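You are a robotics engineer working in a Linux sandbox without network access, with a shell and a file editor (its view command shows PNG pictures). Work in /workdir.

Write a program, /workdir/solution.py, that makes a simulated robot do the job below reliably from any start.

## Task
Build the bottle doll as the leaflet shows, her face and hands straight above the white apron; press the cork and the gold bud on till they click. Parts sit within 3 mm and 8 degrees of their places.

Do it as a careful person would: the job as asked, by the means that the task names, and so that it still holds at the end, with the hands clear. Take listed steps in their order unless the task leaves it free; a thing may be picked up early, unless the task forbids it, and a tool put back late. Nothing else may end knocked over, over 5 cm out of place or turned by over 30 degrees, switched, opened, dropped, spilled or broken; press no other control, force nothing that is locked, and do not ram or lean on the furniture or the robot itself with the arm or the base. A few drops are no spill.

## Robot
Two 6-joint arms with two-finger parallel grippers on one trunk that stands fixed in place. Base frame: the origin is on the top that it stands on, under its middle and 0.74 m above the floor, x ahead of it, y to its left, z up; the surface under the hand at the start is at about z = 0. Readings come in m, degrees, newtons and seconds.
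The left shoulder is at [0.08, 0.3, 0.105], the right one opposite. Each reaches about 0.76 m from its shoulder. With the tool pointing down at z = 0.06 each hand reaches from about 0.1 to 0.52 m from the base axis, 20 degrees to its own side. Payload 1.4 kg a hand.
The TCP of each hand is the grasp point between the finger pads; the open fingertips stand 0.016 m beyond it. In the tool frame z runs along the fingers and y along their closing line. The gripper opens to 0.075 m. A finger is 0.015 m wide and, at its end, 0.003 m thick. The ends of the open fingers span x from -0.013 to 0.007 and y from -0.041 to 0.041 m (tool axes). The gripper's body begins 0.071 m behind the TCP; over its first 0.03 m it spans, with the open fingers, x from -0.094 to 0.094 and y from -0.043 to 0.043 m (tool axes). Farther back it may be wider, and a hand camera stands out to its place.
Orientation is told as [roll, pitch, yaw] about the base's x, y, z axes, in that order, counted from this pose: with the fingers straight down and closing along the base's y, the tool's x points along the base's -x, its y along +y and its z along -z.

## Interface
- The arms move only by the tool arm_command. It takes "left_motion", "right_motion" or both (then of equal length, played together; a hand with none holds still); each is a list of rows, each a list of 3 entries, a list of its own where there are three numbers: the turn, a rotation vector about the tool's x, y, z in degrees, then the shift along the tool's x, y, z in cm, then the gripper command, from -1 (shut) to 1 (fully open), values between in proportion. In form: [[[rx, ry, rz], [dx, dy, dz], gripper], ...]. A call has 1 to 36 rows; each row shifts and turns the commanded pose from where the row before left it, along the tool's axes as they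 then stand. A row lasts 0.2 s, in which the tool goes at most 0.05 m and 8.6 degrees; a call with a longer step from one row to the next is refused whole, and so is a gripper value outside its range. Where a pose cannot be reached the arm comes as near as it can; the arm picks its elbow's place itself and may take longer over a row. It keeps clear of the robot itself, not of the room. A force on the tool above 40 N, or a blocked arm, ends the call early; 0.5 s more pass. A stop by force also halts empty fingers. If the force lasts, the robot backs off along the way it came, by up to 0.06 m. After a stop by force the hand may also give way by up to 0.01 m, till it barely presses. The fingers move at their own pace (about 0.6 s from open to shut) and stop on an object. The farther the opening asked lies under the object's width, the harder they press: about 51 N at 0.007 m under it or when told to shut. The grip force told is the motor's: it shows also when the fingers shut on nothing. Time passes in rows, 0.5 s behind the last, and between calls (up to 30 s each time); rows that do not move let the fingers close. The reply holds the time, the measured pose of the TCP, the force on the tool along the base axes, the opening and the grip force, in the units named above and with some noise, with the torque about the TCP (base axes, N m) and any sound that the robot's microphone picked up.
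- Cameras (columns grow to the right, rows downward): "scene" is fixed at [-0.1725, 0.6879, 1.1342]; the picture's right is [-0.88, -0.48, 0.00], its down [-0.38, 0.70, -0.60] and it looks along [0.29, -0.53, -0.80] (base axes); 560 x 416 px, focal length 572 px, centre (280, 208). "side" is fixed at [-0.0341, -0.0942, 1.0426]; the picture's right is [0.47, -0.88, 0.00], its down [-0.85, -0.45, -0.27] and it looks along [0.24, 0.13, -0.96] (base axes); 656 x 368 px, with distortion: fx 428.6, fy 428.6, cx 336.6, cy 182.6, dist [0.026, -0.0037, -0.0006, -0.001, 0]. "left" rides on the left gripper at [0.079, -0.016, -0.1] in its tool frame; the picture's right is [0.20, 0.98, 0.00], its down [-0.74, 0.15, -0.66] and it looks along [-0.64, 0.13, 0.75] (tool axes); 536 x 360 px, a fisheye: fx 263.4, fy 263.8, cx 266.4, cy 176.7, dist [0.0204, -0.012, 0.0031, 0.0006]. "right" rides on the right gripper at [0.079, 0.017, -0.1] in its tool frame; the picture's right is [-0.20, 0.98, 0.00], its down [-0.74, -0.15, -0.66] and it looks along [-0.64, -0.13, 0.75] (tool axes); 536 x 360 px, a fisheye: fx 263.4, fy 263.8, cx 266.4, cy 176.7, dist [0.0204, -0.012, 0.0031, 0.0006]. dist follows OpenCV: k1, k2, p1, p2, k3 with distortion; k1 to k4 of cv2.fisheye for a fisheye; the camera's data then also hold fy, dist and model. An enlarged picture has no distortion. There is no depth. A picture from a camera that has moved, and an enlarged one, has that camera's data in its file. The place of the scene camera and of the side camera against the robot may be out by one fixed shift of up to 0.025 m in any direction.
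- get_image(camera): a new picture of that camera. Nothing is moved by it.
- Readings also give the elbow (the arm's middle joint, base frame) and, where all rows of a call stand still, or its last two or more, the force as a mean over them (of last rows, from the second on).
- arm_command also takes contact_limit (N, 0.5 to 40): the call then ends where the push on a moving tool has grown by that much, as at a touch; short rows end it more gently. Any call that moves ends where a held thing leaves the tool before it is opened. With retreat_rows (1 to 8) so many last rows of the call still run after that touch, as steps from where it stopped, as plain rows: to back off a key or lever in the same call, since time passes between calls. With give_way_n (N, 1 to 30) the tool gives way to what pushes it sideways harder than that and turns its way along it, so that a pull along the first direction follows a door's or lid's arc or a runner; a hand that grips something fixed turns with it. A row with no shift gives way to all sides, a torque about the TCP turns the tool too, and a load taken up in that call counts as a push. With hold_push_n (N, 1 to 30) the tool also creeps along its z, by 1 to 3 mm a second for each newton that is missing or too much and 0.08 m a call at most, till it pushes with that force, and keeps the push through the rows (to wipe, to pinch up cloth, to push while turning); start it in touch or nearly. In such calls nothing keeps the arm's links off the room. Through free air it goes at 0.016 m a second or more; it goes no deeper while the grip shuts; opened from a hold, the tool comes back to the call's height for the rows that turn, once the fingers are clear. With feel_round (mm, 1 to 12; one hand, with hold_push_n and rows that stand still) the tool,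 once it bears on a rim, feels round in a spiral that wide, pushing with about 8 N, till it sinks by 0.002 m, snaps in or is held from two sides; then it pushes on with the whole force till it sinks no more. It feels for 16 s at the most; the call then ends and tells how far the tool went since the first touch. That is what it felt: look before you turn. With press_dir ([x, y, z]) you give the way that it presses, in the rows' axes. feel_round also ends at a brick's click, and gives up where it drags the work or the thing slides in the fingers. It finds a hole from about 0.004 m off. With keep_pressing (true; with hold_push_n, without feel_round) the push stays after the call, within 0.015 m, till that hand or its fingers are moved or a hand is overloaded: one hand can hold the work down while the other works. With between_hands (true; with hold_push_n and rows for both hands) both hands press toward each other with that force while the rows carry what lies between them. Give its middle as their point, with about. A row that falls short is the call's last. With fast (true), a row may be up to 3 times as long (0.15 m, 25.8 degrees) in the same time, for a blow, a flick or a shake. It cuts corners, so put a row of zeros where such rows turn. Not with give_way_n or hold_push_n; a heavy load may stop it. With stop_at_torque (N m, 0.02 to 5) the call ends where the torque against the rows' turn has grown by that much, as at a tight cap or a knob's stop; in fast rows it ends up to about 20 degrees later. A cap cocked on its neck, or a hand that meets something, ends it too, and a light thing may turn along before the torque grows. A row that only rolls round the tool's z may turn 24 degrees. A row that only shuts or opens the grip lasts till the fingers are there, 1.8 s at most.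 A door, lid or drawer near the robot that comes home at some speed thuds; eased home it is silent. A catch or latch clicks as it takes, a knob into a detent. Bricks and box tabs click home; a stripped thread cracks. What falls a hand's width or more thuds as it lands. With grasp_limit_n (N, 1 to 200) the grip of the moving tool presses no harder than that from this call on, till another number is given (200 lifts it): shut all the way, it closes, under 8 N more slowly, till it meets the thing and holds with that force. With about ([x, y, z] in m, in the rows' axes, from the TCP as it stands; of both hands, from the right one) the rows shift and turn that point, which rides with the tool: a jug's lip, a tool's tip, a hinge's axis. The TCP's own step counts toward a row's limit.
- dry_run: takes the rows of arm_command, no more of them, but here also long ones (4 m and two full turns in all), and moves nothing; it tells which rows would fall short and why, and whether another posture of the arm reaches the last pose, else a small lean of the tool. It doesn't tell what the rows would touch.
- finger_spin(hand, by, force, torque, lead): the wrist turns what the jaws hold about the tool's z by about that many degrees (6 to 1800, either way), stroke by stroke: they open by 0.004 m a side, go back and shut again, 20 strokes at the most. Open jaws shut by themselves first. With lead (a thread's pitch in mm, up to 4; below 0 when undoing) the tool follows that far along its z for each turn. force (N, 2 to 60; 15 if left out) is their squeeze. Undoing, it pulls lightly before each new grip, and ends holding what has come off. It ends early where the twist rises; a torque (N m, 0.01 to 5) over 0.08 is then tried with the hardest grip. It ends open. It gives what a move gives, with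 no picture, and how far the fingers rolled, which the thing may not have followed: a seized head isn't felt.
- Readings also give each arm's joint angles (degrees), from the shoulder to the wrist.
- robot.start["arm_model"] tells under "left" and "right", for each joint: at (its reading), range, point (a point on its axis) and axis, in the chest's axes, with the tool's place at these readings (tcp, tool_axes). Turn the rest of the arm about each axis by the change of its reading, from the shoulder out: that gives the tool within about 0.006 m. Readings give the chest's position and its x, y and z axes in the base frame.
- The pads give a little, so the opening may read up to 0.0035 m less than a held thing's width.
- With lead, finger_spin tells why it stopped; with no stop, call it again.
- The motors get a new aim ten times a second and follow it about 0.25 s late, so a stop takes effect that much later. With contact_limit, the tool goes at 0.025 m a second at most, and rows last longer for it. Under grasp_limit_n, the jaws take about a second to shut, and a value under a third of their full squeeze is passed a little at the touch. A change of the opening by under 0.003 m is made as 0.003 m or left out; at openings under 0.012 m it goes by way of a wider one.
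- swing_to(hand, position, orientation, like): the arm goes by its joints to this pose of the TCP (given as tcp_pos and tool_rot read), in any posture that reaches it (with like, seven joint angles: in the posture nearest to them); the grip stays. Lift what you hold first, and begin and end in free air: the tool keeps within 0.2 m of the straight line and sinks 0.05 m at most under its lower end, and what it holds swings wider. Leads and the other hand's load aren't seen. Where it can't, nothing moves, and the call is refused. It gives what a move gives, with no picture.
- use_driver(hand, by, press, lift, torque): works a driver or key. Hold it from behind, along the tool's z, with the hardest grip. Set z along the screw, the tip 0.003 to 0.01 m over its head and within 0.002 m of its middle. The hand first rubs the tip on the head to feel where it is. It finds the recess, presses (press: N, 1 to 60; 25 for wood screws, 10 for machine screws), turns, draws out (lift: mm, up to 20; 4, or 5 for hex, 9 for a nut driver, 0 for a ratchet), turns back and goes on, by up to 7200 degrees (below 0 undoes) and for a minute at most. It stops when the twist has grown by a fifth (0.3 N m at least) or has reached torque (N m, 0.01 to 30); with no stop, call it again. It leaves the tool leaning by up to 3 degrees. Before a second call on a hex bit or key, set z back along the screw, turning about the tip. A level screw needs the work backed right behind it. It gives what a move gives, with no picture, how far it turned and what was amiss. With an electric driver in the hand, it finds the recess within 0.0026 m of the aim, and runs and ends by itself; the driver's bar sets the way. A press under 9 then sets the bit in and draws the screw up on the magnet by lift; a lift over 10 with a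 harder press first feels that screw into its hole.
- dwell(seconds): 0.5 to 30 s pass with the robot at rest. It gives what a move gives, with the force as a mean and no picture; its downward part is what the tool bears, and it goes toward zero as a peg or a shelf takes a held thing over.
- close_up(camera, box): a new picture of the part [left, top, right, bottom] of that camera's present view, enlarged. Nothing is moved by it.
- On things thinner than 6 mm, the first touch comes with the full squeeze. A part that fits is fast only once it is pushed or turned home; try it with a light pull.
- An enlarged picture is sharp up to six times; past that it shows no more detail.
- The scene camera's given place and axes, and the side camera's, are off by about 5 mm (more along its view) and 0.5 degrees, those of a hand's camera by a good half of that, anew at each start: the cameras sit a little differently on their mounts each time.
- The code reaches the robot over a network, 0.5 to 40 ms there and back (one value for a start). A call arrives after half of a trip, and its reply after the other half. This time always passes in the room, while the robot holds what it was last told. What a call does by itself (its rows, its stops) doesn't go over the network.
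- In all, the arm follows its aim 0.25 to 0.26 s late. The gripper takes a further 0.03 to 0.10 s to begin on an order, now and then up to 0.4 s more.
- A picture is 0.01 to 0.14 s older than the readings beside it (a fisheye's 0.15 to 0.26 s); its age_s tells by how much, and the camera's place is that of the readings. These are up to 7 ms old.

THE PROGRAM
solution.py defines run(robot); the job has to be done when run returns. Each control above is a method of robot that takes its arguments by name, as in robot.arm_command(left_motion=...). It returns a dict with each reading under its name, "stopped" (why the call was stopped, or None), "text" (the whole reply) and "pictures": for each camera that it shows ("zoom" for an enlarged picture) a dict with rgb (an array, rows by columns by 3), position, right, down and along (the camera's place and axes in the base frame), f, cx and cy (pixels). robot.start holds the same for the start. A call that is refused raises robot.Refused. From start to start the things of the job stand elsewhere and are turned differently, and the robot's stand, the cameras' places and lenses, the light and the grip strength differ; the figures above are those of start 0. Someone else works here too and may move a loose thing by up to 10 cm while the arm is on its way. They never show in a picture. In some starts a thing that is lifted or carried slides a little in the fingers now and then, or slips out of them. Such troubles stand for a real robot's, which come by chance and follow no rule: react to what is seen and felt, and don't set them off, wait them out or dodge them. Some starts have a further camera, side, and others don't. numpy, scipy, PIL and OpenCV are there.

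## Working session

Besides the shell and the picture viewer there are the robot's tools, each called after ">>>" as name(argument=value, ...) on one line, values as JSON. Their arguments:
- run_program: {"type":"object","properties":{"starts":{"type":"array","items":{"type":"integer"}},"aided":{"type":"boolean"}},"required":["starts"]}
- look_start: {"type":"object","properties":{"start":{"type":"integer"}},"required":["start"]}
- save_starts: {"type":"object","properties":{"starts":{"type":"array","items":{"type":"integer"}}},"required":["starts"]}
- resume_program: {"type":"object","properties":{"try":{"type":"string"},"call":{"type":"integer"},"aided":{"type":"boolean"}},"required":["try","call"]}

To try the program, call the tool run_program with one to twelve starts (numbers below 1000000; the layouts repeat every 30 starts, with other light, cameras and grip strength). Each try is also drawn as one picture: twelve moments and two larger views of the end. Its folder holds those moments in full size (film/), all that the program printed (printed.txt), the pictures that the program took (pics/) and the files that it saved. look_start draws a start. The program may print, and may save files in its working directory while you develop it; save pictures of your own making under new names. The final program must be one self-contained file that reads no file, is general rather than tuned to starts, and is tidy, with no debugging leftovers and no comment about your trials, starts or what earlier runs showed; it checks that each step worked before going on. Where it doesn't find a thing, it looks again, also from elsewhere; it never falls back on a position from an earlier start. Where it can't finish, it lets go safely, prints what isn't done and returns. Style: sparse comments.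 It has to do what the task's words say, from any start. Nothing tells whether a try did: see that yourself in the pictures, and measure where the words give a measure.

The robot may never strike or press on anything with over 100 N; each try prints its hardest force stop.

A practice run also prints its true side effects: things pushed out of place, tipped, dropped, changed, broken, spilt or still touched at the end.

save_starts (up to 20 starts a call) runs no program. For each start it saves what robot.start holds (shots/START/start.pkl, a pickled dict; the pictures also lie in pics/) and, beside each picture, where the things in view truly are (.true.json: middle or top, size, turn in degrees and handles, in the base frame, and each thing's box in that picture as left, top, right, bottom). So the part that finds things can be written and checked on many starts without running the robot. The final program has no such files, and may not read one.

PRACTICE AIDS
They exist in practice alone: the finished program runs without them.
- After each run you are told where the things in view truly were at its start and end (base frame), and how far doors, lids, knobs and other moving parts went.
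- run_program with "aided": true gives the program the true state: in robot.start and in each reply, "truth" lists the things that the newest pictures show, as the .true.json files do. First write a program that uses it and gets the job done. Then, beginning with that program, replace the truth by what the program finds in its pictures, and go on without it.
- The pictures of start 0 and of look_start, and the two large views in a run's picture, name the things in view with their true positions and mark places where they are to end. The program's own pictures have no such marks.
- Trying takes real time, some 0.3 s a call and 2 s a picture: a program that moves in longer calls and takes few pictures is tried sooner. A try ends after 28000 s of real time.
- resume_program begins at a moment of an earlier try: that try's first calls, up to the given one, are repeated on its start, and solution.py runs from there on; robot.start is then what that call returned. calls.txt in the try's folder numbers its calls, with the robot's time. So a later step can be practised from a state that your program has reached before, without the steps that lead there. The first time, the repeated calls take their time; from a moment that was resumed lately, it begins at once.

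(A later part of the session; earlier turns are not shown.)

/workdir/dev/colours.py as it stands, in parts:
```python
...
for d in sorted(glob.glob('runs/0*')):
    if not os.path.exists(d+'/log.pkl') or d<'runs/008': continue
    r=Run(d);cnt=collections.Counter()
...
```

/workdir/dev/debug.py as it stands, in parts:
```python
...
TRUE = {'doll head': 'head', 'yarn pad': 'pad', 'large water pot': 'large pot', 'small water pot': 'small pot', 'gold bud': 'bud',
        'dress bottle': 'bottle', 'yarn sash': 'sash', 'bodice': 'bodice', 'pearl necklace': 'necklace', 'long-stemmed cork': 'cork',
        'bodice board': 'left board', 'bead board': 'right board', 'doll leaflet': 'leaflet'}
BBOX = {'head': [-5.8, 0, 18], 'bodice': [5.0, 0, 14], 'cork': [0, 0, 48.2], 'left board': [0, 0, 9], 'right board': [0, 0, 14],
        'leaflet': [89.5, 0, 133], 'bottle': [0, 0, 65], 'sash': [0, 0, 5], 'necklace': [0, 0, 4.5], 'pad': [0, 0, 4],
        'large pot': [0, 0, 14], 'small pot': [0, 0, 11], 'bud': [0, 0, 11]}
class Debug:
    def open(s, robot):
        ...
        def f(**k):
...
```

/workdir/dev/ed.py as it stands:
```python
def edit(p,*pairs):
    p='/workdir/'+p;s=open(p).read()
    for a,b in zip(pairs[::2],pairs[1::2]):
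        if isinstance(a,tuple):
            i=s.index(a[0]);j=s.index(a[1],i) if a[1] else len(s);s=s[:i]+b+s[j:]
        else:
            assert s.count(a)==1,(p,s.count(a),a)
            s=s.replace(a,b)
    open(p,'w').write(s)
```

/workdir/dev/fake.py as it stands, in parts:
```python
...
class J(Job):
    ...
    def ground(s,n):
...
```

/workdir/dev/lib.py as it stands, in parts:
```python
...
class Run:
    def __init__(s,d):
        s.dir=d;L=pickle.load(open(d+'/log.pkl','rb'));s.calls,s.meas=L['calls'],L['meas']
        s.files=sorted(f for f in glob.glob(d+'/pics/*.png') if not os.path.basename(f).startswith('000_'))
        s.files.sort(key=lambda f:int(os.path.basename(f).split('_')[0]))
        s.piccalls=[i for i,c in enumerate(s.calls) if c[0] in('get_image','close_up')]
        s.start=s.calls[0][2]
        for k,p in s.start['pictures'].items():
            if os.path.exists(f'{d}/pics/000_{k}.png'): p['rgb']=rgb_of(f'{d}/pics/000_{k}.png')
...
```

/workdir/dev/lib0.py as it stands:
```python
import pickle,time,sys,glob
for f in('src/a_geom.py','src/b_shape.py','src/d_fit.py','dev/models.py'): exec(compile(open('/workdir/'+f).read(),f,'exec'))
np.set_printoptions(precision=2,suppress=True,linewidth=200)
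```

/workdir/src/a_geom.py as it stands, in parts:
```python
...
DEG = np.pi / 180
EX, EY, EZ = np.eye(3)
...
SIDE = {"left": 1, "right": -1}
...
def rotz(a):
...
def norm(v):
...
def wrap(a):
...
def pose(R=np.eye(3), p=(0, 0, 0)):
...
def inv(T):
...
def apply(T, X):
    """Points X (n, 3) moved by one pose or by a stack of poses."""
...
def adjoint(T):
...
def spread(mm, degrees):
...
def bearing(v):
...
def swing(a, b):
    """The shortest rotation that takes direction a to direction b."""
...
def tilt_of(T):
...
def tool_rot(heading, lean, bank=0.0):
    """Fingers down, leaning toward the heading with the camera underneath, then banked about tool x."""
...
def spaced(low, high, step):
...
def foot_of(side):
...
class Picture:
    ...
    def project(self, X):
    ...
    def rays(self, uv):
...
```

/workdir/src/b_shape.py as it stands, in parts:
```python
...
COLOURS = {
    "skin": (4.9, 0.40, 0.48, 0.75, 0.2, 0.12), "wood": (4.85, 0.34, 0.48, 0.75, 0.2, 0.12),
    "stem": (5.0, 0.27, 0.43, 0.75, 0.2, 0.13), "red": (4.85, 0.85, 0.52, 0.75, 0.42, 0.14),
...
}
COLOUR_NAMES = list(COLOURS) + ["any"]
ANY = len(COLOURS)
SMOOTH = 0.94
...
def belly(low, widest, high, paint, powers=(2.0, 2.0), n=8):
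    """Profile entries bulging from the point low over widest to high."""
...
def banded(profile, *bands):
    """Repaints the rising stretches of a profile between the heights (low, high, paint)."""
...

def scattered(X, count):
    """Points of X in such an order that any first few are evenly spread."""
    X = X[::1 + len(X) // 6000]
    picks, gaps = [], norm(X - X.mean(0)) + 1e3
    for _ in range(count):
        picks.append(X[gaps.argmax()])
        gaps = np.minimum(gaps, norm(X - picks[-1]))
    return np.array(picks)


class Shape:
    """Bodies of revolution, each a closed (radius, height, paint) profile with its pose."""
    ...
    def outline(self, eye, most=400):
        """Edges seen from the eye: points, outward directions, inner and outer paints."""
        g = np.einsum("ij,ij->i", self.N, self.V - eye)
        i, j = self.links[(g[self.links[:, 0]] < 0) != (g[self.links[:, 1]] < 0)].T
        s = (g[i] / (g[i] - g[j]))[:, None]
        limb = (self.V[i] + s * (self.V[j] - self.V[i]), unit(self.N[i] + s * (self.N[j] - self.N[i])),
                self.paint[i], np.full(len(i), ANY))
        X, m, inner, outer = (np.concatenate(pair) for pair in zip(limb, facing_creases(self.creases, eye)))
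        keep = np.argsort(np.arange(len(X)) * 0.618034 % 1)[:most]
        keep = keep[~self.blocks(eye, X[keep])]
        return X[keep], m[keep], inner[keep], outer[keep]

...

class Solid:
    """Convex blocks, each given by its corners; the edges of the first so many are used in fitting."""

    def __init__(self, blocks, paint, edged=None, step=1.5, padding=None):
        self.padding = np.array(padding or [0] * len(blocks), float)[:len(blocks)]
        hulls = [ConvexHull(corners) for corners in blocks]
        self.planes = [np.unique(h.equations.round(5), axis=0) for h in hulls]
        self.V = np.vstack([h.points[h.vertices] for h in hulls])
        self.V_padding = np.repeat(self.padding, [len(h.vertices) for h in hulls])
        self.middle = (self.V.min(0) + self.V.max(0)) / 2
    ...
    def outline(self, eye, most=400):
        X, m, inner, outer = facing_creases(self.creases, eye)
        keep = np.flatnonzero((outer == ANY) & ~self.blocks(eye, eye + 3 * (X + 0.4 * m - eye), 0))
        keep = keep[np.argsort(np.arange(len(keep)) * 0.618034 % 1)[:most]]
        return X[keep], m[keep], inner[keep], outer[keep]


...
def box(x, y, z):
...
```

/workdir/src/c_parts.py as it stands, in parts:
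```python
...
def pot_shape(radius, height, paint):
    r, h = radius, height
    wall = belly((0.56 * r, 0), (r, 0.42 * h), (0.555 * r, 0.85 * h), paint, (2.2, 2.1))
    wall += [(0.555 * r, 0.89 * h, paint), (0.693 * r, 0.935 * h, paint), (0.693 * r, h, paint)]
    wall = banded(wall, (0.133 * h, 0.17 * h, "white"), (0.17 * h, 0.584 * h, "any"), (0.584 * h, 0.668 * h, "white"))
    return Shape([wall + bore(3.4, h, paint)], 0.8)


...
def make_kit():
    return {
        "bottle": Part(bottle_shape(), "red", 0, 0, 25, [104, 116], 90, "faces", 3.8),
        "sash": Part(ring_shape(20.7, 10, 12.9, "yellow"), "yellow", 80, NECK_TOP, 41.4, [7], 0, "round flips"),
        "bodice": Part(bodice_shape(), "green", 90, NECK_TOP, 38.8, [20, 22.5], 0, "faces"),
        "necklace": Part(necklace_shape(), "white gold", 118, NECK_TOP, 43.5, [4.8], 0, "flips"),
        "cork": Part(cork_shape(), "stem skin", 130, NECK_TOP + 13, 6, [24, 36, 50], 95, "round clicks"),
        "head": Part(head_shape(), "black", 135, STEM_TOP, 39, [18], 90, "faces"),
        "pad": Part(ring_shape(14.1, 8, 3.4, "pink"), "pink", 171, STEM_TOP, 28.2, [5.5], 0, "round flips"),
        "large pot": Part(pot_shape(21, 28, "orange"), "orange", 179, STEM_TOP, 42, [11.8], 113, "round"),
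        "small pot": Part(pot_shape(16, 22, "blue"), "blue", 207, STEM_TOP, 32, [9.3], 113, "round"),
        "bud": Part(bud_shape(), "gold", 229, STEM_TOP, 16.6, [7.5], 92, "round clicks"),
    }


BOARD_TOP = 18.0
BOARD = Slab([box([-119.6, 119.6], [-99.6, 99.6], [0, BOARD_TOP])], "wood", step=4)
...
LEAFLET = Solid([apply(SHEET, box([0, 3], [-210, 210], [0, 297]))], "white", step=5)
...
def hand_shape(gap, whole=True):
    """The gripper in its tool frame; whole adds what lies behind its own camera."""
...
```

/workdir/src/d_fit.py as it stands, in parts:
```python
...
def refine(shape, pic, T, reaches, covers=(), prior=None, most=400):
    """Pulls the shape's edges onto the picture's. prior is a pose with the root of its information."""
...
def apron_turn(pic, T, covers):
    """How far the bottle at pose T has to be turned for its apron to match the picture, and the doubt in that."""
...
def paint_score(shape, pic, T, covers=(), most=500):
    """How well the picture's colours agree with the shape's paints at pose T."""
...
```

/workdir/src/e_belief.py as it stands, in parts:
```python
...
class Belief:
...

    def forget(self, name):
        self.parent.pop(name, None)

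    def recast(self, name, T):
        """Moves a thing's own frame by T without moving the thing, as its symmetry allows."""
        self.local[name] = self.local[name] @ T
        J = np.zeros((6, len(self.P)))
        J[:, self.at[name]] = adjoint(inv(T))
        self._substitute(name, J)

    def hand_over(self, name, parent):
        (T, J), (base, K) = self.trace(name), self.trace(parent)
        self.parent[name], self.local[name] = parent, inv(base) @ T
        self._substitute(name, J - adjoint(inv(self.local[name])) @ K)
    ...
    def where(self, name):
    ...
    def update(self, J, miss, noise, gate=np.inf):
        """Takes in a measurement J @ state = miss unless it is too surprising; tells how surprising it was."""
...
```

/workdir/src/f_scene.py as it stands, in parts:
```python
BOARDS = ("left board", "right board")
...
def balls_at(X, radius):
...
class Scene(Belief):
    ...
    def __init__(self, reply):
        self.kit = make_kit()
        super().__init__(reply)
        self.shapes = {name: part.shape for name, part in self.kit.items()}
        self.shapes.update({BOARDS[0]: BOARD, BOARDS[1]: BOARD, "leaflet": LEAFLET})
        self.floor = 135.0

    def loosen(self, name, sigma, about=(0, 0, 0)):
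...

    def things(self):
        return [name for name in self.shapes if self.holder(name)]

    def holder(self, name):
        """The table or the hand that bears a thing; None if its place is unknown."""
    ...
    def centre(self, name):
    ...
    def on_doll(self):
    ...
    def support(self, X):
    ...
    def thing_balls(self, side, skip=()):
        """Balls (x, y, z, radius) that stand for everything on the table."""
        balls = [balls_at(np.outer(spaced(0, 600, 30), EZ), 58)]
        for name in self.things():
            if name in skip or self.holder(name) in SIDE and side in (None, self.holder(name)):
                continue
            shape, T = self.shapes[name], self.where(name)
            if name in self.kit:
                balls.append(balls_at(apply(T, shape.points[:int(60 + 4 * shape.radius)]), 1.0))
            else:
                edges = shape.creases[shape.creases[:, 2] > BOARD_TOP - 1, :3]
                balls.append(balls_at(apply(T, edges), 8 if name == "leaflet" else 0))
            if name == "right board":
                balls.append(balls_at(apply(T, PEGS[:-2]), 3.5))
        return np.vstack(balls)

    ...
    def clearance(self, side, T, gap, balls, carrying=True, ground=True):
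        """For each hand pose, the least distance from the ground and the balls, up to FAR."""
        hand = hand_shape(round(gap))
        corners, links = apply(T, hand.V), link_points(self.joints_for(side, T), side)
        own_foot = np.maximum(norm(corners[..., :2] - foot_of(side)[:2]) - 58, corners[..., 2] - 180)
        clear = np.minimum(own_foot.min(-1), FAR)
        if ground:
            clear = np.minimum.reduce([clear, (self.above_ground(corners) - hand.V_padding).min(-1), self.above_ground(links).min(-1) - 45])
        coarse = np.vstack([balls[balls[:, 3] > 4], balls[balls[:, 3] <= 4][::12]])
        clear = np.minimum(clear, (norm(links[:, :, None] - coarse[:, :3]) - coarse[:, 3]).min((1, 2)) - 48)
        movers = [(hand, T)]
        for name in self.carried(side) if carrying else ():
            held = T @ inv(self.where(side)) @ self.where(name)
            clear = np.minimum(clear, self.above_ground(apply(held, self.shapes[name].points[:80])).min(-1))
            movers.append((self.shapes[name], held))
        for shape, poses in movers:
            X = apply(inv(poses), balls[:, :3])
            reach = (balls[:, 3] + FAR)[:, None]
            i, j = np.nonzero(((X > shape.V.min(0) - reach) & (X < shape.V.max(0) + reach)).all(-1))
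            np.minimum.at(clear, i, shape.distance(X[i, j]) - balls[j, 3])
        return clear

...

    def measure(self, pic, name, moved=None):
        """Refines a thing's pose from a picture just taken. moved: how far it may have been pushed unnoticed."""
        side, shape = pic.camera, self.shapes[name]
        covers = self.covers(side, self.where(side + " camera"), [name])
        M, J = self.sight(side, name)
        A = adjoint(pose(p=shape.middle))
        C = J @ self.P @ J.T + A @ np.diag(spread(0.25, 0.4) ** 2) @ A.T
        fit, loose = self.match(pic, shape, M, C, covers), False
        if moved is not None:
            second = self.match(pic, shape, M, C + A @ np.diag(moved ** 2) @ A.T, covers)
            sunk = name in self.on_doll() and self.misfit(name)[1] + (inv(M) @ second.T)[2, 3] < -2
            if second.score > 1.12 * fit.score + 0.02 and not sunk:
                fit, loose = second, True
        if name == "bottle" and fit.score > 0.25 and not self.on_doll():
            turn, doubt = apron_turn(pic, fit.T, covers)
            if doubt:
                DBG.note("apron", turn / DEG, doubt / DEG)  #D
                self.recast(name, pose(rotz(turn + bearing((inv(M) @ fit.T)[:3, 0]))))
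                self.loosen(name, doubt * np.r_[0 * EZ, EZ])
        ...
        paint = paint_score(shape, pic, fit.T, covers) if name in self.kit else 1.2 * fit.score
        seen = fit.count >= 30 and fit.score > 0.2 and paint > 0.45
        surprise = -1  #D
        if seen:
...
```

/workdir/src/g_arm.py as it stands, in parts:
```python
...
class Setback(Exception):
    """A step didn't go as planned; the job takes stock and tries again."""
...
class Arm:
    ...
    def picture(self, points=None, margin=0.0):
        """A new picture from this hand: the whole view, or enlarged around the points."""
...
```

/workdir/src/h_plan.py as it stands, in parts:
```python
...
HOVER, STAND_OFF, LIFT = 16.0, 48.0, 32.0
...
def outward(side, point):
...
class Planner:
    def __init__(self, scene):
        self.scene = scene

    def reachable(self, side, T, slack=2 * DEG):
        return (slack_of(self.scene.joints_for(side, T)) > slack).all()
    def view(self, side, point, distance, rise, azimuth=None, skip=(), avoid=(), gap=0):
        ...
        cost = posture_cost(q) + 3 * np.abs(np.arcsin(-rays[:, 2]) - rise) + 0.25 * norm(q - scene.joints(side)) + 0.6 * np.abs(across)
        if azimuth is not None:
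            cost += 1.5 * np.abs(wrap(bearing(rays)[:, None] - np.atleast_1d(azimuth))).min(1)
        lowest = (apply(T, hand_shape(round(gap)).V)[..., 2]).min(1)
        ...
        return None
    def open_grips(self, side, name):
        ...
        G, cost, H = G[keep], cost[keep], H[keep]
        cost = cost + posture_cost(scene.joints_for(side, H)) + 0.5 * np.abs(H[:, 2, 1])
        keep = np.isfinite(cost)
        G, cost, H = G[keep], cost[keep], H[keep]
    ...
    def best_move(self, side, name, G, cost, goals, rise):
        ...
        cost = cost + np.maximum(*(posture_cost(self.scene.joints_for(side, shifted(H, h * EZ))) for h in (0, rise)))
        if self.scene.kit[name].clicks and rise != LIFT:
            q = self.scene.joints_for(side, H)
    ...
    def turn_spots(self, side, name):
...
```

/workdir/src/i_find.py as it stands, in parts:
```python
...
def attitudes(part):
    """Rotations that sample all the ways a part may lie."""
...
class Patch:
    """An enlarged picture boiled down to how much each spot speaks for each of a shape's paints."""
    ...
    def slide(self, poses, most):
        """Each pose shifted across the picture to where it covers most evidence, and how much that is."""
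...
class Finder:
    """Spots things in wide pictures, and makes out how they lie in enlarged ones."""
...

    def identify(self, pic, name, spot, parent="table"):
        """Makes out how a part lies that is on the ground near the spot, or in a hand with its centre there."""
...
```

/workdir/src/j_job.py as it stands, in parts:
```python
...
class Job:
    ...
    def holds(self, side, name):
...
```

```bash
cd /workdir && cat > /tmp/ct.py <<'E'
exec(open('/workdir/dev/lib.py').read())
for d in sys.argv[1:]:
    r=Run('runs/'+d);tr={};last=None
    for i,c in enumerate(r.calls):
        tr.update({TRUE[t['name']]:t for t in c[2].get('truth',[]) if t['name'] in TRUE})
        if 'cork' in tr and 'bottle' in tr:
            b=np.array(tr['bottle']['centre'])*1000;s=''
            for n in ('cork','head','pad','large pot','small pot','bud'):
                if n in tr:
                    v=np.array(tr[n]['centre'])*1000-b
                    if norm(v[:2])<9 and v[2]<200: s+=f" {n} {v[0]:.1f},{v[1]:.1f},{v[2]+65:.1f} t{tr[n]['tilt']}"
            if s and s!=last and c[0]!='arm_command': print(d,i,s);last=s
print(tr['cork'])
E
python3 /tmp/ct.py 013_start29 013_start12 013_start14 | cut -c1-220 | awk 'NR%2==0' | head -40; grep -h "sits cork\|seated cork" runs/01[23]*/notes.txt | cut -c1-120
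```

```text
013_start29 241  cork -2.0,-1.0,198.0 t1
013_start29 289  cork 0.0,0.0,178.0 t1 head 5.0,4.0,264.0 t1
013_start29 360  cork 0.0,0.0,178.0 t1 head 6.0,5.0,154.0 t1 pad 0.0,-6.0,259.0 t1
013_start29 393  cork 0.0,0.0,178.0 t0 head 6.0,4.0,154.0 t0 pad 0.0,1.0,176.0 t0
013_start29 508  cork 0.0,0.0,178.0 t0 head 6.0,4.0,154.0 t0 pad 0.0,1.0,176.0 t0 large pot 1.0,-1.0,260.0 t1
013_start12 268  cork 2.0,1.0,207.0 t2
013_start12 297  cork 0.0,0.0,178.0 t0
013_start12 457  cork 0.0,0.0,178.0 t0 head -4.0,5.0,154.0 t0
013_start14 267  cork -1.0,1.0,197.0 t2
{'name': 'long-stemmed cork', 'centre': [0.296, 0.009, 0.178], 'size': [0.025, 0.025, 0.122], 'yaw': 39.0, 'tilt': 1, 'foot_top_z': [0.117, 0.24]}
[248 404s c83] seated cork [  5.4 -11.3   1.3   0. ] False | off[ 2.   0.9 -0.1] tilt 0.2/0 dyaw -0.2
[260 420s c86] sits cork [ 0.8 -6.9  1.2 -0. ] off[ 3.   0.7 -6.8] tilt 1.1/1 | off[ 2.8  0.5 -0.1] tilt 0.2/0 dyaw 0.1
[275 447s c90] sits cork [ 2.1 -6.5  1.7 -0. ] off[ 2.4  0.2 -6.4] tilt 1.6/1 | off[ 2.8  1.6 -0.1] tilt 0.2/0 dyaw 1.0
[287 470s c95] sits cork [ 2.1 -6.5  1.8 -0. ] off[ 2.6  1.  -6.4] tilt 1.6/1 | off[ 2.6  1.7 -0.1] tilt 0.3/0 dyaw 0.0
[301 494s c99] sits cork [ 2.5 -6.3  1.7 -0. ] off[ 1.6  0.9 -6.2] tilt 1.5/1 | off[ 2.6  1.7 -0.1] tilt 0.3/0 dyaw -0.1
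[313 516s c103] sits cork [ 2.6 -6.2  1.8 -0. ] off[ 1.7  0.9 -6.1] tilt 1.6/1 | off[ 2.6  1.6 -0.1] tilt 0.3/0 dyaw -0.
[325 536s c107] sits cork [ 2.2 -6.3  1.7 -0. ] off[ 1.9  1.  -6.2] tilt 1.5/1 | off[ 2.6  1.5 -0.1] tilt 0.3/0 dyaw -0.
[339 561s c112] sits cork [ 2.6 -6.2  1.7 -0. ] off[ 1.6  0.6 -6.1] tilt 1.5/1 | off[ 2.6  1.5 -0.1] tilt 0.4/0 dyaw -0.
[352 586s c117] sits cork [ 2.1 -6.4  1.3 -0. ] off[ 1.7  0.7 -6.3] tilt 1.1/1 | off[ 2.6  1.4 -0.1] tilt 0.4/0 dyaw -0.
[287 450s c93] seated cork [  5.6 -11.1   1.1   0. ] False | off[ 2.1  1.4 -0. ] tilt 0.2/0 dyaw 0.2
[299 465s c95] sits cork [0.1 0.1 1.7 0. ] off[ 2.4 -0.   0.2] tilt 1.8/2 | off[ 3.1  0.9 -0. ] tilt 0.2/0 dyaw 0.1
[320 496s c99] seated cork [ 3.8 -9.9  1.1 -0. ] False | off[ 3.3 -1.6 -0.1] tilt 0.2/0 dyaw 0.0
[329 508s c100] sits cork [ 0.1  0.   0.8 -0. ] off[ 2.6 -0.4  0.2] tilt 0.9/1 | off[ 2.7 -0.4 -0.1] tilt 0.2/0 dyaw 0.3
[357 544s c104] seated cork [  5. -11.   1.  -0.] False | off[ 4.  -1.7 -0.1] tilt 0.2/0 dyaw 0.3
[367 560s c105] sits cork [ 0.1 -0.   0.8 -0. ] off[ 1.6 -0.6  0.1] tilt 0.9/1 | off[ 2.8 -0.6 -0.1] tilt 0.2/0 dyaw -0.
[391 594s c109] seated cork [  4.7 -11.2   0.9  -0. ] False | off[ 3.1 -1.1 -0.1] tilt 0.2/0 dyaw -0.2
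[401 610s c110] sits cork [ 0.  -0.   0.3 -0. ] off[ 1.9 -0.4  0. ] tilt 0.6/0 | off[ 2.5  0.  -0.1] tilt 0.2/0 dyaw -0.
[423 639s c113] seated cork [  5.5 -11.7   1.5   0. ] False | off[ 2.8  0.4 -0.1] tilt 0.2/0 dyaw -0.0
[433 652s c115] sits cork [0.  0.  0.3 0. ] off[ 2.6 -0.6  0.1] tilt 0.6/0 | off[ 3.3 -0.1 -0.1] tilt 0.3/0 dyaw -0.6
[452 679s c119] seated cork [ 4.4 -9.   1.4  0. ] False | off[ 3.4  0.2 -0.2] tilt 0.3/0 dyaw -0.6
[462 691s c121] sits cork [ 0.  -0.   0.4 -0. ] off[ 1.8 -0.8  0. ] tilt 0.7/0 | off[ 3.5 -0.3 -0.2] tilt 0.3/0 dyaw -0.
[483 718s c124] seated cork [ 4.7 -9.8  1.4  0. ] False | off[ 2.5  1.1 -0.2] tilt 0.3/0 dyaw -1.5
[493 731s c125] sits cork [ 0.   0.1  0.3 -0. ] off[ 2.4 -0.1  0.1] tilt 0.6/1 | off[ 3.   0.5 -0.2] tilt 0.3/0 dyaw -1.
[514 758s c129] seated cork [ 4.2 -9.1  1.2  0. ] False | off[ 3.   0.8 -0.2] tilt 0.3/0 dyaw -1.2
[524 771s c130] sits cork [0.  0.  0.3 0. ] off[ 2.3 -1.   0. ] tilt 0.6/1 | off[ 3.   0.4 -0.2] tilt 0.3/0 dyaw -0.9
[551 808s c134] seated cork [  5.  -11.    0.8  -0. ] False | off[ 3.2 -1.2 -0.2] tilt 0.3/0 dyaw -1.0
[561 825s c135] sits cork [ 0.  -0.1  0.4 -0. ] off[ 2.  -0.9 -0.1] tilt 0.7/0 | off[ 2.7 -0.2 -0.2] tilt 0.3/0 dyaw -0.
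[584 857s c139] seated cork [  4.4 -11.    0.8  -0. ] False | off[ 3.9 -0.6 -0.2] tilt 0.3/0 dyaw -0.7
[594 873s c140] sits cork [ 0.   0.   0.4 -0. ] off[ 2.3 -0.3 -0. ] tilt 0.8/0 | off[ 3.1  0.4 -0.2] tilt 0.4/0 dyaw -0.
[290 452s c79] seated cork [ 0.8 -1.2  1.9  0. ] True | off[ 0.9  2.  -0.1] tilt 0.1/0 dyaw -0.1
[302 467s c81] sits cork [ 0.1 -0.1  0.6 -0. ] off[ 1.2  1.6 -0. ] tilt 0.7/0 | off[ 1.8  2.2 -0.1] tilt 0.1/0 dyaw -0.8
[280 434s c77] seated cork [ 2.  -1.1  2.6  0. ] True | off[2.9 0.7 0. ] tilt 0.1/0 dyaw 0.6
[293 451s c80] sits cork [ 0.1  0.   1.5 -0. ] off[2.2 0.4 0.2] tilt 1.4/1 | off[3.1 0.3 0. ] tilt 0.1/0 dyaw 1.0
[254 378s c68] seated cork [ 0.8 -1.2  0.9  0. ] True | off[ 3.4  0.  -0.1] tilt 0.1/0 dyaw -0.3
[267 396s c70] sits cork [0.1 0.1 0.8 0. ] off[3.  0.  0.3] tilt 0.8/1 | off[ 3.7  0.3 -0.1] tilt 0.1/0 dyaw -0.1
```

```bash
cd /workdir && cp -r src /tmp/src_bak13 && cat > /tmp/e.py <<'E'
exec(open('/workdir/dev/ed.py').read())
edit('src/b_shape.py',
('    "skin": (4.9','}\nCOLOUR_NAMES'),
'''    "skin": (4.85, 0.40, 0.48, 0.75, 0.2, 0.12), "wood": (4.85, 0.34, 0.48, 0.75, 0.2, 0.12),
    "stem": (4.95, 0.27, 0.43, 0.8, 0.2, 0.13), "red": (4.8, 0.88, 0.54, 0.85, 0.42, 0.14),
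    "green": (4.35, -0.40, 0.16, 0.85, 0.27, 0.16), "yellow": (5.05, 0.10, 0.62, 0.85, 0.26, 0.15),
    "white": (5.25, 0.05, 0.08, 0.55, 0.17, 0.12), "black": (3.8, 0.08, 0.09, 0.65, 0.3, 0.14),
    "pink": (5.0, 0.47, 0.08, 0.95, 0.2, 0.13), "orange": (4.7, 0.74, 0.74, 1.1, 0.3, 0.13),
    "blue": (4.7, -0.52, -0.58, 1.1, 0.32, 0.16), "gold": (4.5, 0.45, 0.88, 0.9, 0.27, 0.19),
    "grey": (4.25, 0.02, 0.01, 0.55, 0.16, 0.12),
''',
'''class Solid:
''','''class Group(Shape):
    """Shapes, each with its pose, that are fitted as one."""

    def __init__(self, members):
        self.members = [(shape, T, inv(T)) for shape, T in members]
        skins = [(shape, T, shape.skin[:int(shape.radius ** 2 / 4)]) for shape, T in members]
        V, N, paint = map(np.concatenate, zip(*[(apply(T, s.V[i]), s.N[i] @ T[:3, :3].T, s.paint[i]) for s, T, i in skins]))
        bare = self.distance(V + N) > 0
        self.V, self.N, self.paint = V[bare], N[bare], paint[bare]
        self.skin, self.points = shuffled(len(self.V)), scattered(self.V, 200)
        self.middle = (V.min(0) + V.max(0)) / 2
        self.radius = norm(V - self.middle).max()

    def distance(self, X):
        return np.min([shape.distance(apply(back, X)) for shape, _, back in self.members], 0)

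    def blocks(self, eye, X, slack=-0.5):
        return np.any([shape.blocks(apply(back, [eye])[0], apply(back, X), slack) for shape, _, back in self.members], 0)

    def outline(self, eye, most=400):
        edges, share = [], 1.5 * most / sum(shape.radius for shape, _, _ in self.members)
        for shape, T, back in self.members:
            X, m, inner, outer = shape.outline(apply(back, [eye])[0], int(share * shape.radius) + 1)
            edges.append((apply(T, X), m @ T[:3, :3].T, inner, outer))
        X, m, inner, outer = map(np.concatenate, zip(*edges))
        keep = ~self.blocks(eye, X)
        return X[keep], m[keep], inner[keep], outer[keep]


class Solid:
''',
'''def scattered(X, count):''','''def shuffled(count):
    return np.argsort(np.arange(count) * 0.618034 % 1)


def scattered(X, count):''',
'keep = np.argsort(np.arange(len(X)) * 0.618034 % 1)[:most]','keep = shuffled(len(X))[:most]',
'keep = keep[np.argsort(np.arange(len(keep)) * 0.618034 % 1)[:most]]','keep = keep[shuffled(len(keep))[:most]]',
)
edit('src/c_parts.py',
('    wall = belly((0.56','    return Shape([wall'),
'''    wall = belly((0.52 * r, 0), (0.97 * r, 0.41 * h), (0.555 * r, 0.8 * h), paint, (3, 3))
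    wall += [(0.555 * r, 0.87 * h, paint), (0.693 * r, 0.937 * h, paint), (0.693 * r, h, paint)]
    wall = banded(wall, (0.25 * h, 0.285 * h, "white"), (0.285 * h, 0.633 * h, "any"), (0.633 * h, 0.668 * h, "white"))
''',
'STEM_TOP, 42, [11.8]','STEM_TOP, 40.8, [11.6]','STEM_TOP, 32, [9.3]','STEM_TOP, 31, [9.1]')
edit('src/f_scene.py',
'        self.floor = 135.0\n','        self.floor, self.ghost = 135.0, np.zeros((0, 4))\n',
'''    def things(self):''','''    def forget(self, name):
        if name == "bottle" and self.holder(name):
            heights = spaced(0, self.figure(name)[0].V[:, 2].max() - 50, 30)
            self.ghost = balls_at(self.where(name)[:3, 3] * [1, 1, 0] + np.outer(heights, EZ), 105)
        super().forget(name)

    def figure(self, name):
        """A thing's shape together with what sits on it, and the names of all that."""
        riders = self.on_doll() if name == "bottle" else []
        members = [(self.shapes[name], pose())] + [(self.shapes[rider], self.local[rider]) for rider in riders]
        return Group(members) if riders else self.shapes[name], [name] + riders

    def things(self):''',
'''        """Balls (x, y, z, radius) that stand for everything on the table."""
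        balls = [balls_at(np.outer(spaced(0, 600, 30), EZ), 58)]
''','''        """Balls (x, y, z, radius) that stand for everything on the table, and for where a lost bottle may be."""
        balls = [balls_at(np.outer(spaced(0, 600, 30), EZ), 58)] + [self.ghost] * ("bottle" not in self.parent)
''',
'foot_of(side)[:2]) - 58,','foot_of(side)[:2]) - 68,',
'''    def measure(self, pic, name, moved=None):
        """Refines a thing's pose from a picture just taken. moved: how far it may have been pushed unnoticed."""
        side, shape = pic.camera, self.shapes[name]
        covers = self.covers(side, self.where(side + " camera"), [name])
''','''    def measure(self, pic, name, moved=None):
        """Refines a thing's pose from a picture just taken. moved: how far it may have been pushed unnoticed."""
        side, (shape, members) = pic.camera, (self.shapes[name], [name]) if moved is None else self.figure(name)
        covers = self.covers(side, self.where(side + " camera"), members)
''',
'if name == "bottle" and fit.score > 0.25 and not self.on_doll():','if name == "bottle" and fit.score > 0.25 and moved is not None:',
'seen = fit.count >= 30 and fit.score > 0.2 and paint > 0.45','seen = fit.count >= 30 and fit.score > 0.18 and paint > 0.42',
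)
edit('src/h_plan.py',
'''        self.scene = scene

''','''        self.scene, self.shunned = scene, []

    def shun(self, side, T):
        self.shunned.append((side, T))

    def dislike(self, side, T):
        """A cost for hand poses like those in which something has gone wrong."""
        return sum(3 * np.exp((np.sum(T[..., :3, :3] * S[:3, :3], (-1, -2)) - 3) / 0.2 - (norm((T - S)[..., :3, 3]) / 120) ** 2)
                   for hand, S in self.shunned if hand == side)

''',
'''        if azimuth is not None:
''','''        cost += self.dislike(side, T)
        if azimuth is not None:
''',
'+ 0.5 * np.abs(H[:, 2, 1])\n','+ 0.5 * np.abs(H[:, 2, 1]) + self.dislike(side, H)\n',
'''        if self.scene.kit[name].clicks and rise != LIFT:''','''        cost = cost + self.dislike(side, H)
        if self.scene.kit[name].clicks and rise != LIFT:''',
)
open('/workdir/src/h_plan.py','a').write('''
    def lay_down(self, side, name):
        """Some pose to let a held part go in, close over the ground."""
        scene = self.scene
        hand, held = hand_shape(round(scene.kit[name].width + 14)), scene.local[name]
        level = swing(scene.where(name)[:3, 2], EZ) @ scene.where(side)[:3, :3]
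        for spot in self.turn_spots(side, name):
            for R in (rotz(outward(side, spot) - bearing(level[:, 1]) + np.pi / 2) @ level, tool_rot(outward(side, spot), 0)):
                lowest = apply(pose(R) @ held, scene.shapes[name].points)[:, 2].min()
                H = pose(R, spot - lowest * EZ - apply(pose(R) @ held, [scene.kit[name].centre])[0] * [1, 1, 0])
                if (apply(H, hand.V)[:, 2] - hand.V_padding).min() > spot[2] - 14 and self.reachable(side, H):
                    return H @ held
        raise Setback(f"there is no place for the {name}")
''')
E
python3 /tmp/e.py; grep -n "identify\|candidate" runs/013_start14/fine.txt | grep -i "head" | cut -c1-260 | head; grep -n "identify\|candidate" runs/013_start29/fine.txt | grep -i "large" | cut -c1-260 | head
```

```text
55:[42 80s c23] candidate head [500. -88.   0.] 0.4599668
56:[42 80s c23] candidate head [616. 300.   0.] 0.29375163
57:[42 80s c23] candidate head [328. 100.   0.] 0.25141528
58:[42 80s c23] candidate head [ 524. -140.    0.] 0.19961661
59:[44 85s c25] identify head [(-0.16, 0.09, 21), (-0.29, 0.1, 61), (-0.34, 0.18, 59), (-0.41, 0.1, 71), (-0.01, 0.11, 91), (-0.29, 0.17, 116), (0.06, 0.12, 63), (-0.41, 0.12, 115), (-0.22, 0.12, 45), (-0.18, 0.09, 120)]
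61:[47 92s c27] identify head [(-1.25, 0.01, 31), (-1.87, 0.01, 105), (-1.27, 0.01, 51), (-1.39, 0.01, 128), (-2.08, 0.01, 113), (-1.0, 0.0, 112), (-1.26, 0.01, 163), (-1.78, 0.01, 61), (-1.78, 0.01, 134), (-1.39, 0.02, 101)]
294:[310 482s c85] candidate head [500. -88.   0.] 0.52433854
295:[310 482s c85] candidate head [624. 308.   0.] 0.24235892
296:[310 482s c85] candidate head [320.  48.   0.] 0.19281116
297:[310 482s c85] candidate head [420. 464.   0.] 0.15376063
69:[46 88s c25] candidate large pot [ 464. -208.    0.] 0.47293916
70:[46 88s c25] candidate large pot [408.  40.   0.] 0.22938654
71:[46 88s c25] candidate large pot [ 328. -124.   18.] 0.19960731
72:[46 88s c25] candidate large pot [ 432. -212.   18.] 0.19422935
73:[48 92s c26] identify large pot [(-0.7, 0.07, 32), (-0.57, 0.05, 103), (-0.13, 0.15, 57), (-0.16, 0.13, 121), (-0.18, 0.09, 53), (-0.14, 0.19, 116), (-0.13, 0.04, 55), (-0.34, 0.04, 105), (-0.4, 0.07, 123), (-0.23, 0.04, 128)]
379:[416 617s c101] candidate large pot [ 444. -216.    0.] 0.38513878
380:[416 617s c101] candidate large pot [ 324. -196.   18.] 0.14246345
381:[416 617s c101] candidate large pot [ 252. -116.   18.] 0.084529415
382:[416 617s c101] candidate large pot [ 408. -144.   18.] 0.08369708
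383:[418 625s c103] identify large pot [(0.65, 0.6, 0), (-0.21, 0.13, 142), (0.02, 0.15, 162), (-0.04, 0.14, 133), (0.13, 0.2, 34), (-0.16, 0.1, 136), (0.66, 0.61, 1), (0.09, 0.19, 169), (-0.06, 0.09, 124), (0.14, 0.16, 73)]
```

```bash
cd /workdir && cat > /tmp/e.py <<'E'
exec(open('/workdir/dev/ed.py').read())
edit('src/i_find.py',
('    def identify(self, pic',''),
'''    def guesses(self, patch, camera, part, R, spot, resting):
        """Poses in the camera's frame, one for each attitude and each level of ground that fits the picture."""
        heights = -((patch.shape.points - part.centre) @ R[:, 2].T).min(0) * resting

        def laid(spot):
            return inv(camera) @ pose(R, spot + np.outer(heights, EZ) - R @ part.centre)

        few = shuffled(len(R))[:150]
        cover, poses = patch.slide(laid(spot)[few], 24)
        ray = camera[:3, :3] @ apply(poses[cover.argmax()], [part.centre])[0]
        spots = [camera[:3, 3] + ray]
        if resting:
            rise, around = heights[few][cover.argmax()], box([-7, 7], [-7, 7], [0])
            spots = [camera[:3, 3] + ray * (level + rise - camera[2, 3]) / ray[2] - rise * EZ for level in (0, BOARD_TOP)]
            spots = [x for x in spots if (np.abs(self.scene.support(x + around) - x[2]) < 1).any()] or spots
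        return [patch.slide(laid(x), 7) for x in spots]

    def identify(self, pic, name, spot, parent="table"):
        """Makes out how a part lies that is on the ground near the spot, or else has its centre there."""
        scene, part = self.scene, self.scene.kit[name]
        (shape, members), camera, R = scene.figure(name), scene.where(pic.camera + " camera"), attitudes(part)
        R = R[R[:, 2, 2] > 0.999] if members[1:] else R
        covers = scene.covers(pic.camera, camera, members)
        patch, starts = Patch(pic, shape, norm(spot - camera[:3, 3]), covers), []
        for left, guesses in self.guesses(patch, camera, part, R, spot, parent == "table"):
            for k in range(10):
                i = np.argmax(left - 1e6 * (R[:, 2, 2] < 0.999) * (k <= part.faces))
                starts.append(guesses[i])
                agree = np.einsum("nij,ij->nj", R, R[i])
                left[(agree.min(1) if part.faces else agree[:, 2]) > np.cos(26 * DEG)] = -np.inf
        root = np.diag(1 / spread(0.25 * part.shape.radius, 20)) @ adjoint(pose(p=-part.centre))
        reaches = np.array([4.5, 3, 2, 1.4, 1.1]) * max(1, part.shape.radius / 40)
        fits = [refine(shape, pic, T, reaches, covers, (T, root), 200) for T in starts]
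        fits = [refine(shape, pic, fit.T, [1.5, 1.0, 1.0], covers, (fit.T, root)) for fit in fits]
        cover = patch.slide(np.array([fit.T for fit in fits]), 0)[0]
        merit = np.array([fit.score for fit in fits]) + 0.5 * (cover / max(cover.max(), 1) - 1)
        for i, fit in enumerate(fits):
            X, tilt = apply(camera @ fit.T, shape.points), tilt_of(camera @ fit.T)
            merit[i] -= fit.count < 40
            if parent == "table":
                merit[i] -= 0.03 * max(abs((X[:, 2] - scene.support(X)).min()) - 5, 0)
                merit[i] += 0.1 * (np.abs(tilt - [0, part.lies, np.pi]).min() < 9 * DEG) + 0.02 * (tilt < 9 * DEG)
        fit = fits[merit.argmax()]
        turn, doubt = apron_turn(pic, fit.T, covers) if name == "bottle" else (0, 0)
        if doubt:
            fit = refine(shape, pic, fit.T @ pose(rotz(turn)), [2, 1, 1], covers)
        paint = paint_score(shape, pic, fit.T, covers)
        seen = merit.max() > 0.2 and fit.score > 0.22 and paint > 0.5
        DBG.note("identify", name, [(round(m, 2), round(f.score, 2), round(tilt_of(camera @ f.T) / DEG)) for m, f in sorted(zip(merit.tolist(), fits), key=lambda x: -x[0])[:6]])  #D
        if seen:
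            scene.put(name, parent, inv(scene.where(parent)) @ camera @ fit.T, spread(25, 20))
            scene.absorb(pic, name, shape, fit)
        DBG.measured(scene, pic, name, fit.T, fit, paint, False, -2, seen)  #D
        return seen
''')
E
python3 /tmp/e.py
cat > dev/bid.py <<'E'
# identify benchmark on logged pictures: bid.py part(0/1) [filter]
exec(open('/workdir/dev/lib.py').read())
np.set_printoptions(precision=1)
kit=make_kit()
class S(Scene):
    def __init__(s,m):
        s.kit=kit;s.shapes={n:p.shape for n,p in kit.items()};s.shapes.update({BOARDS[0]:BOARD,BOARDS[1]:BOARD,'leaflet':LEAFLET})
        s.W={n:m['camera']@P for n,P in m['poses'].items()};s.W[m['side']+' camera']=m['camera'];s.W['table']=pose();s.gap=m['gap']
        s.parent={n:'table' for n in m['poses'] if n not in SIDE and n!=m['name']};s.floor=0
    def where(s,n): return s.W[n]
    def put(s,*a): pass
    def absorb(s,*a): pass
class D(Quiet):
    def measured(s,scene,pic,name,M,fit,paint,loose,su,seen): s.out=fit,paint,seen
    def note(s,*a): s.txt=a
DBG=D();k=0;part=int(sys.argv[1]);flt=sys.argv[2] if len(sys.argv)>2 else '';tot=bad=0
for d in sorted(glob.glob('runs/0*')):
    if not os.path.exists(d+'/log.pkl') or d<'runs/008': continue
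    r=Run(d)
    for m in r.meas:
        n,t=m['name'],m['truth']
        if n not in kit or t is None or not np.array_equal(m['M'],m['T']) or m['count']==0 or m['parent'] in SIDE or flt not in f'{d} {m["pic"]} {n}': continue
        k+=1
        if part>=0 and k%2!=part: continue
        pic=r.pic(m['pic']);pic.gain=m['gain'];sc=S(m);cam=m['camera'];c=1000*np.array(t['centre'])
        uv=pic.project(apply(inv(cam),[c]))[0]
        if not pic.holds(uv,30) or n=='bottle' and m['call']>200: continue
        ray=cam[:3,:3]@pic.rays(pic.size/2)
        for g in (0,18):
            x=cam[:3,3]+ray*(g+.8*kit[n].centre[2]-cam[2,3])/ray[2];x[2]=g
            if sc.support(x[None])[0]==g: break
        t0=time.time();Finder(sc).identify(pic,n,x);fit,paint,seen=DBG.out;T=cam@fit.T
        off=apply(T,[BBOX[n]])[0]-c;tl=tilt_of(T)/DEG;dt=abs(tl-t['tilt'])
        if kit[n].flips: dt=min(dt,abs(180-tl-t['tilt']))
        dy=wrap(bearing(T[:3,0])-(t['yaw']-90)*DEG)/DEG*(kit[n].faces and t['tilt']<10)
        ok=seen and norm(off)<12 and dt<8 and (abs(dy)<10 or n=='bottle');tot+=1;bad+=not ok
        if not ok or flt or fit.score<.33 or paint<.56: print('ok ' if ok else 'BAD',d[5:],m['pic'],n,'was',m['seen'],'now',seen,f'sc {fit.score:.2f} pt {paint:.2f} off',off,f'tilt {tl:.0f}/{t["tilt"]} dy {dy:.0f} spot',x-c,f'{time.time()-t0:.1f}s',DBG.txt[2][:4] if not ok else '',flush=True)
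print(tot,'bad',bad)
E
export OMP_NUM_THREADS=1 OPENBLAS_NUM_THREADS=1; (timeout 560 python3 dev/bid.py 0 > /tmp/b0.txt 2>&1 & timeout 560 python3 dev/bid.py 1 > /tmp/b1.txt 2>&1; wait); cat /tmp/b0.txt /tmp/b1.txt | cut -c1-260
```

```text
BAD 010_start29 13 bottle was True now False sc 0.06 pt 0.63 off [ 24.6 -60.6 -37.8] tilt 89/0 dy 68 spot [-14.2   9.4 -65. ] 1.6s [(0.16, 0.06, 89), (0.04, 0.04, 95), (-0.0, 0.08, 102), (-0.02, 0.05, 97)]
BAD 013_start14 95 head was False now False sc 0.17 pt 0.78 off [-1.   2.6  9.4] tilt 76/0 dy 116 spot [ -3.8   8.8 -36. ] 4.7s [(0.05, 0.17, 76), (0.05, 0.1, 66), (-0.0, 0.12, 62), (-0.01, 0.08, 3)]
29 bad 2
ok  010_start29 19 head was False now True sc 0.32 pt 0.72 off [-2.1 -2.9  5.5] tilt 1/0 dy 0 spot [  8.7  13.7 -36. ] 4.7s 
BAD 012_start29 18 head was True now False sc 0.26 pt 0.72 off [-1.6 -2.6  4.4] tilt 52/0 dy 3 spot [  8.5  13.8 -36. ] 4.6s [(0.14, 0.26, 52), (0.06, 0.08, 87), (0.04, 0.13, 102), (0.01, 0.08, 88)]
BAD 013_start14 18 head was False now False sc 0.11 pt 0.85 off [-3.2  1.2  3.2] tilt 89/0 dy 126 spot [ -4.1   8.7 -36. ] 4.5s [(0.12, 0.11, 89), (0.09, 0.08, 88), (0.06, 0.08, 117), (0.04, 0.13, 75)]
BAD 013_start14 106 head was False now False sc 0.29 pt 0.83 off [-2.6 -3.5  5. ] tilt 141/0 dy 11 spot [ -4.5   4.9 -36. ] 4.6s [(0.18, 0.29, 141), (0.15, 0.27, 141), (0.04, 0.13, 59), (0.04, 0.22, 77)]
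BAD 013_start14 117 head was False now False sc 0.31 pt 0.78 off [-0.9 -1.5 -1. ] tilt 153/0 dy 9 spot [ -4.4  12.4 -36. ] 5.4s [(0.18, 0.31, 153), (0.08, 0.12, 82), (-0.03, 0.13, 74), (-0.03, 0.13, 76)]
BAD 013_start29 18 head was True now False sc 0.28 pt 0.72 off [-1.3 -3.1  4.8] tilt 50/0 dy 3 spot [  3.8  14.2 -36. ] 5.2s [(0.18, 0.28, 50), (0.11, 0.07, 86), (0.11, 0.12, 36), (0.01, 0.23, 83)]
40 bad 5
```

```bash
cd /workdir && cat dev/show.py | head -30; python3 - <<'E'
exec(open('/workdir/dev/lib.py').read())
ims=[]
for d,n in (('013_start14',18),('013_start14',106),('013_start29',18),('010_start29',13)):
    ims.append(cv2.resize(Run('runs/'+d).pic(n).rgb[...,::-1],(400,400),interpolation=cv2.INTER_AREA))
cv2.imwrite('/tmp/a.png',np.hstack(ims))
E
```

```text
# show.py run pic[:name] ... : pictures with the fitted outlines
exec(open('/workdir/dev/lib.py').read())
kit=make_kit();SH={n:p.shape for n,p in kit.items()};SH.update({'left board':BOARD,'right board':BOARD,'leaflet':LEAFLET})
size=int(os.environ.get('S',400));ims=[];r=None
for a in sys.argv[1:]:
    if not a[0].isdigit() or '_' in a: r=Run('runs/'+a);continue
    n=int(a.rstrip('r'));pic=r.pic(n);s=size/pic.size[1];im=cv2.resize(pic.rgb[...,::-1],None,fx=s,fy=s,interpolation=cv2.INTER_AREA)
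    y=14
    for m in r.meas:
        if m['pic']==n and m['name'] in SH:
            X=SH[m['name']].outline(inv(m['T'])[:3,3],500)[0]
            if a[-1]!='r':
                for u in (pic.project(apply(m['T'],X))+.5)*s: cv2.circle(im,(int(u[0]),int(u[1])),0,(0,255,0) if m['seen'] else (255,0,255),-1)
            cv2.putText(im,f"{n} {m['side'][0]} {m['name']} {m['score']:.2f} {m['paint']:.2f}",(3,y),0,.45,(0,255,255));y+=15
    ims.append(im[:,max(0,(im.shape[1]-size)//2):][:,:size] if pic.model is None and im.shape[1]<=size+4 else cv2.resize(im,(size,size)))
cols=int(os.environ.get('C',3));ims=[cv2.resize(i,(size,size)) for i in ims];ims+=[ims[0]*0]*(-len(ims)%cols)
cv2.imwrite('/tmp/a.png',np.vstack([np.hstack(ims[i:i+cols]) for i in range(0,len(ims),cols)]))
```

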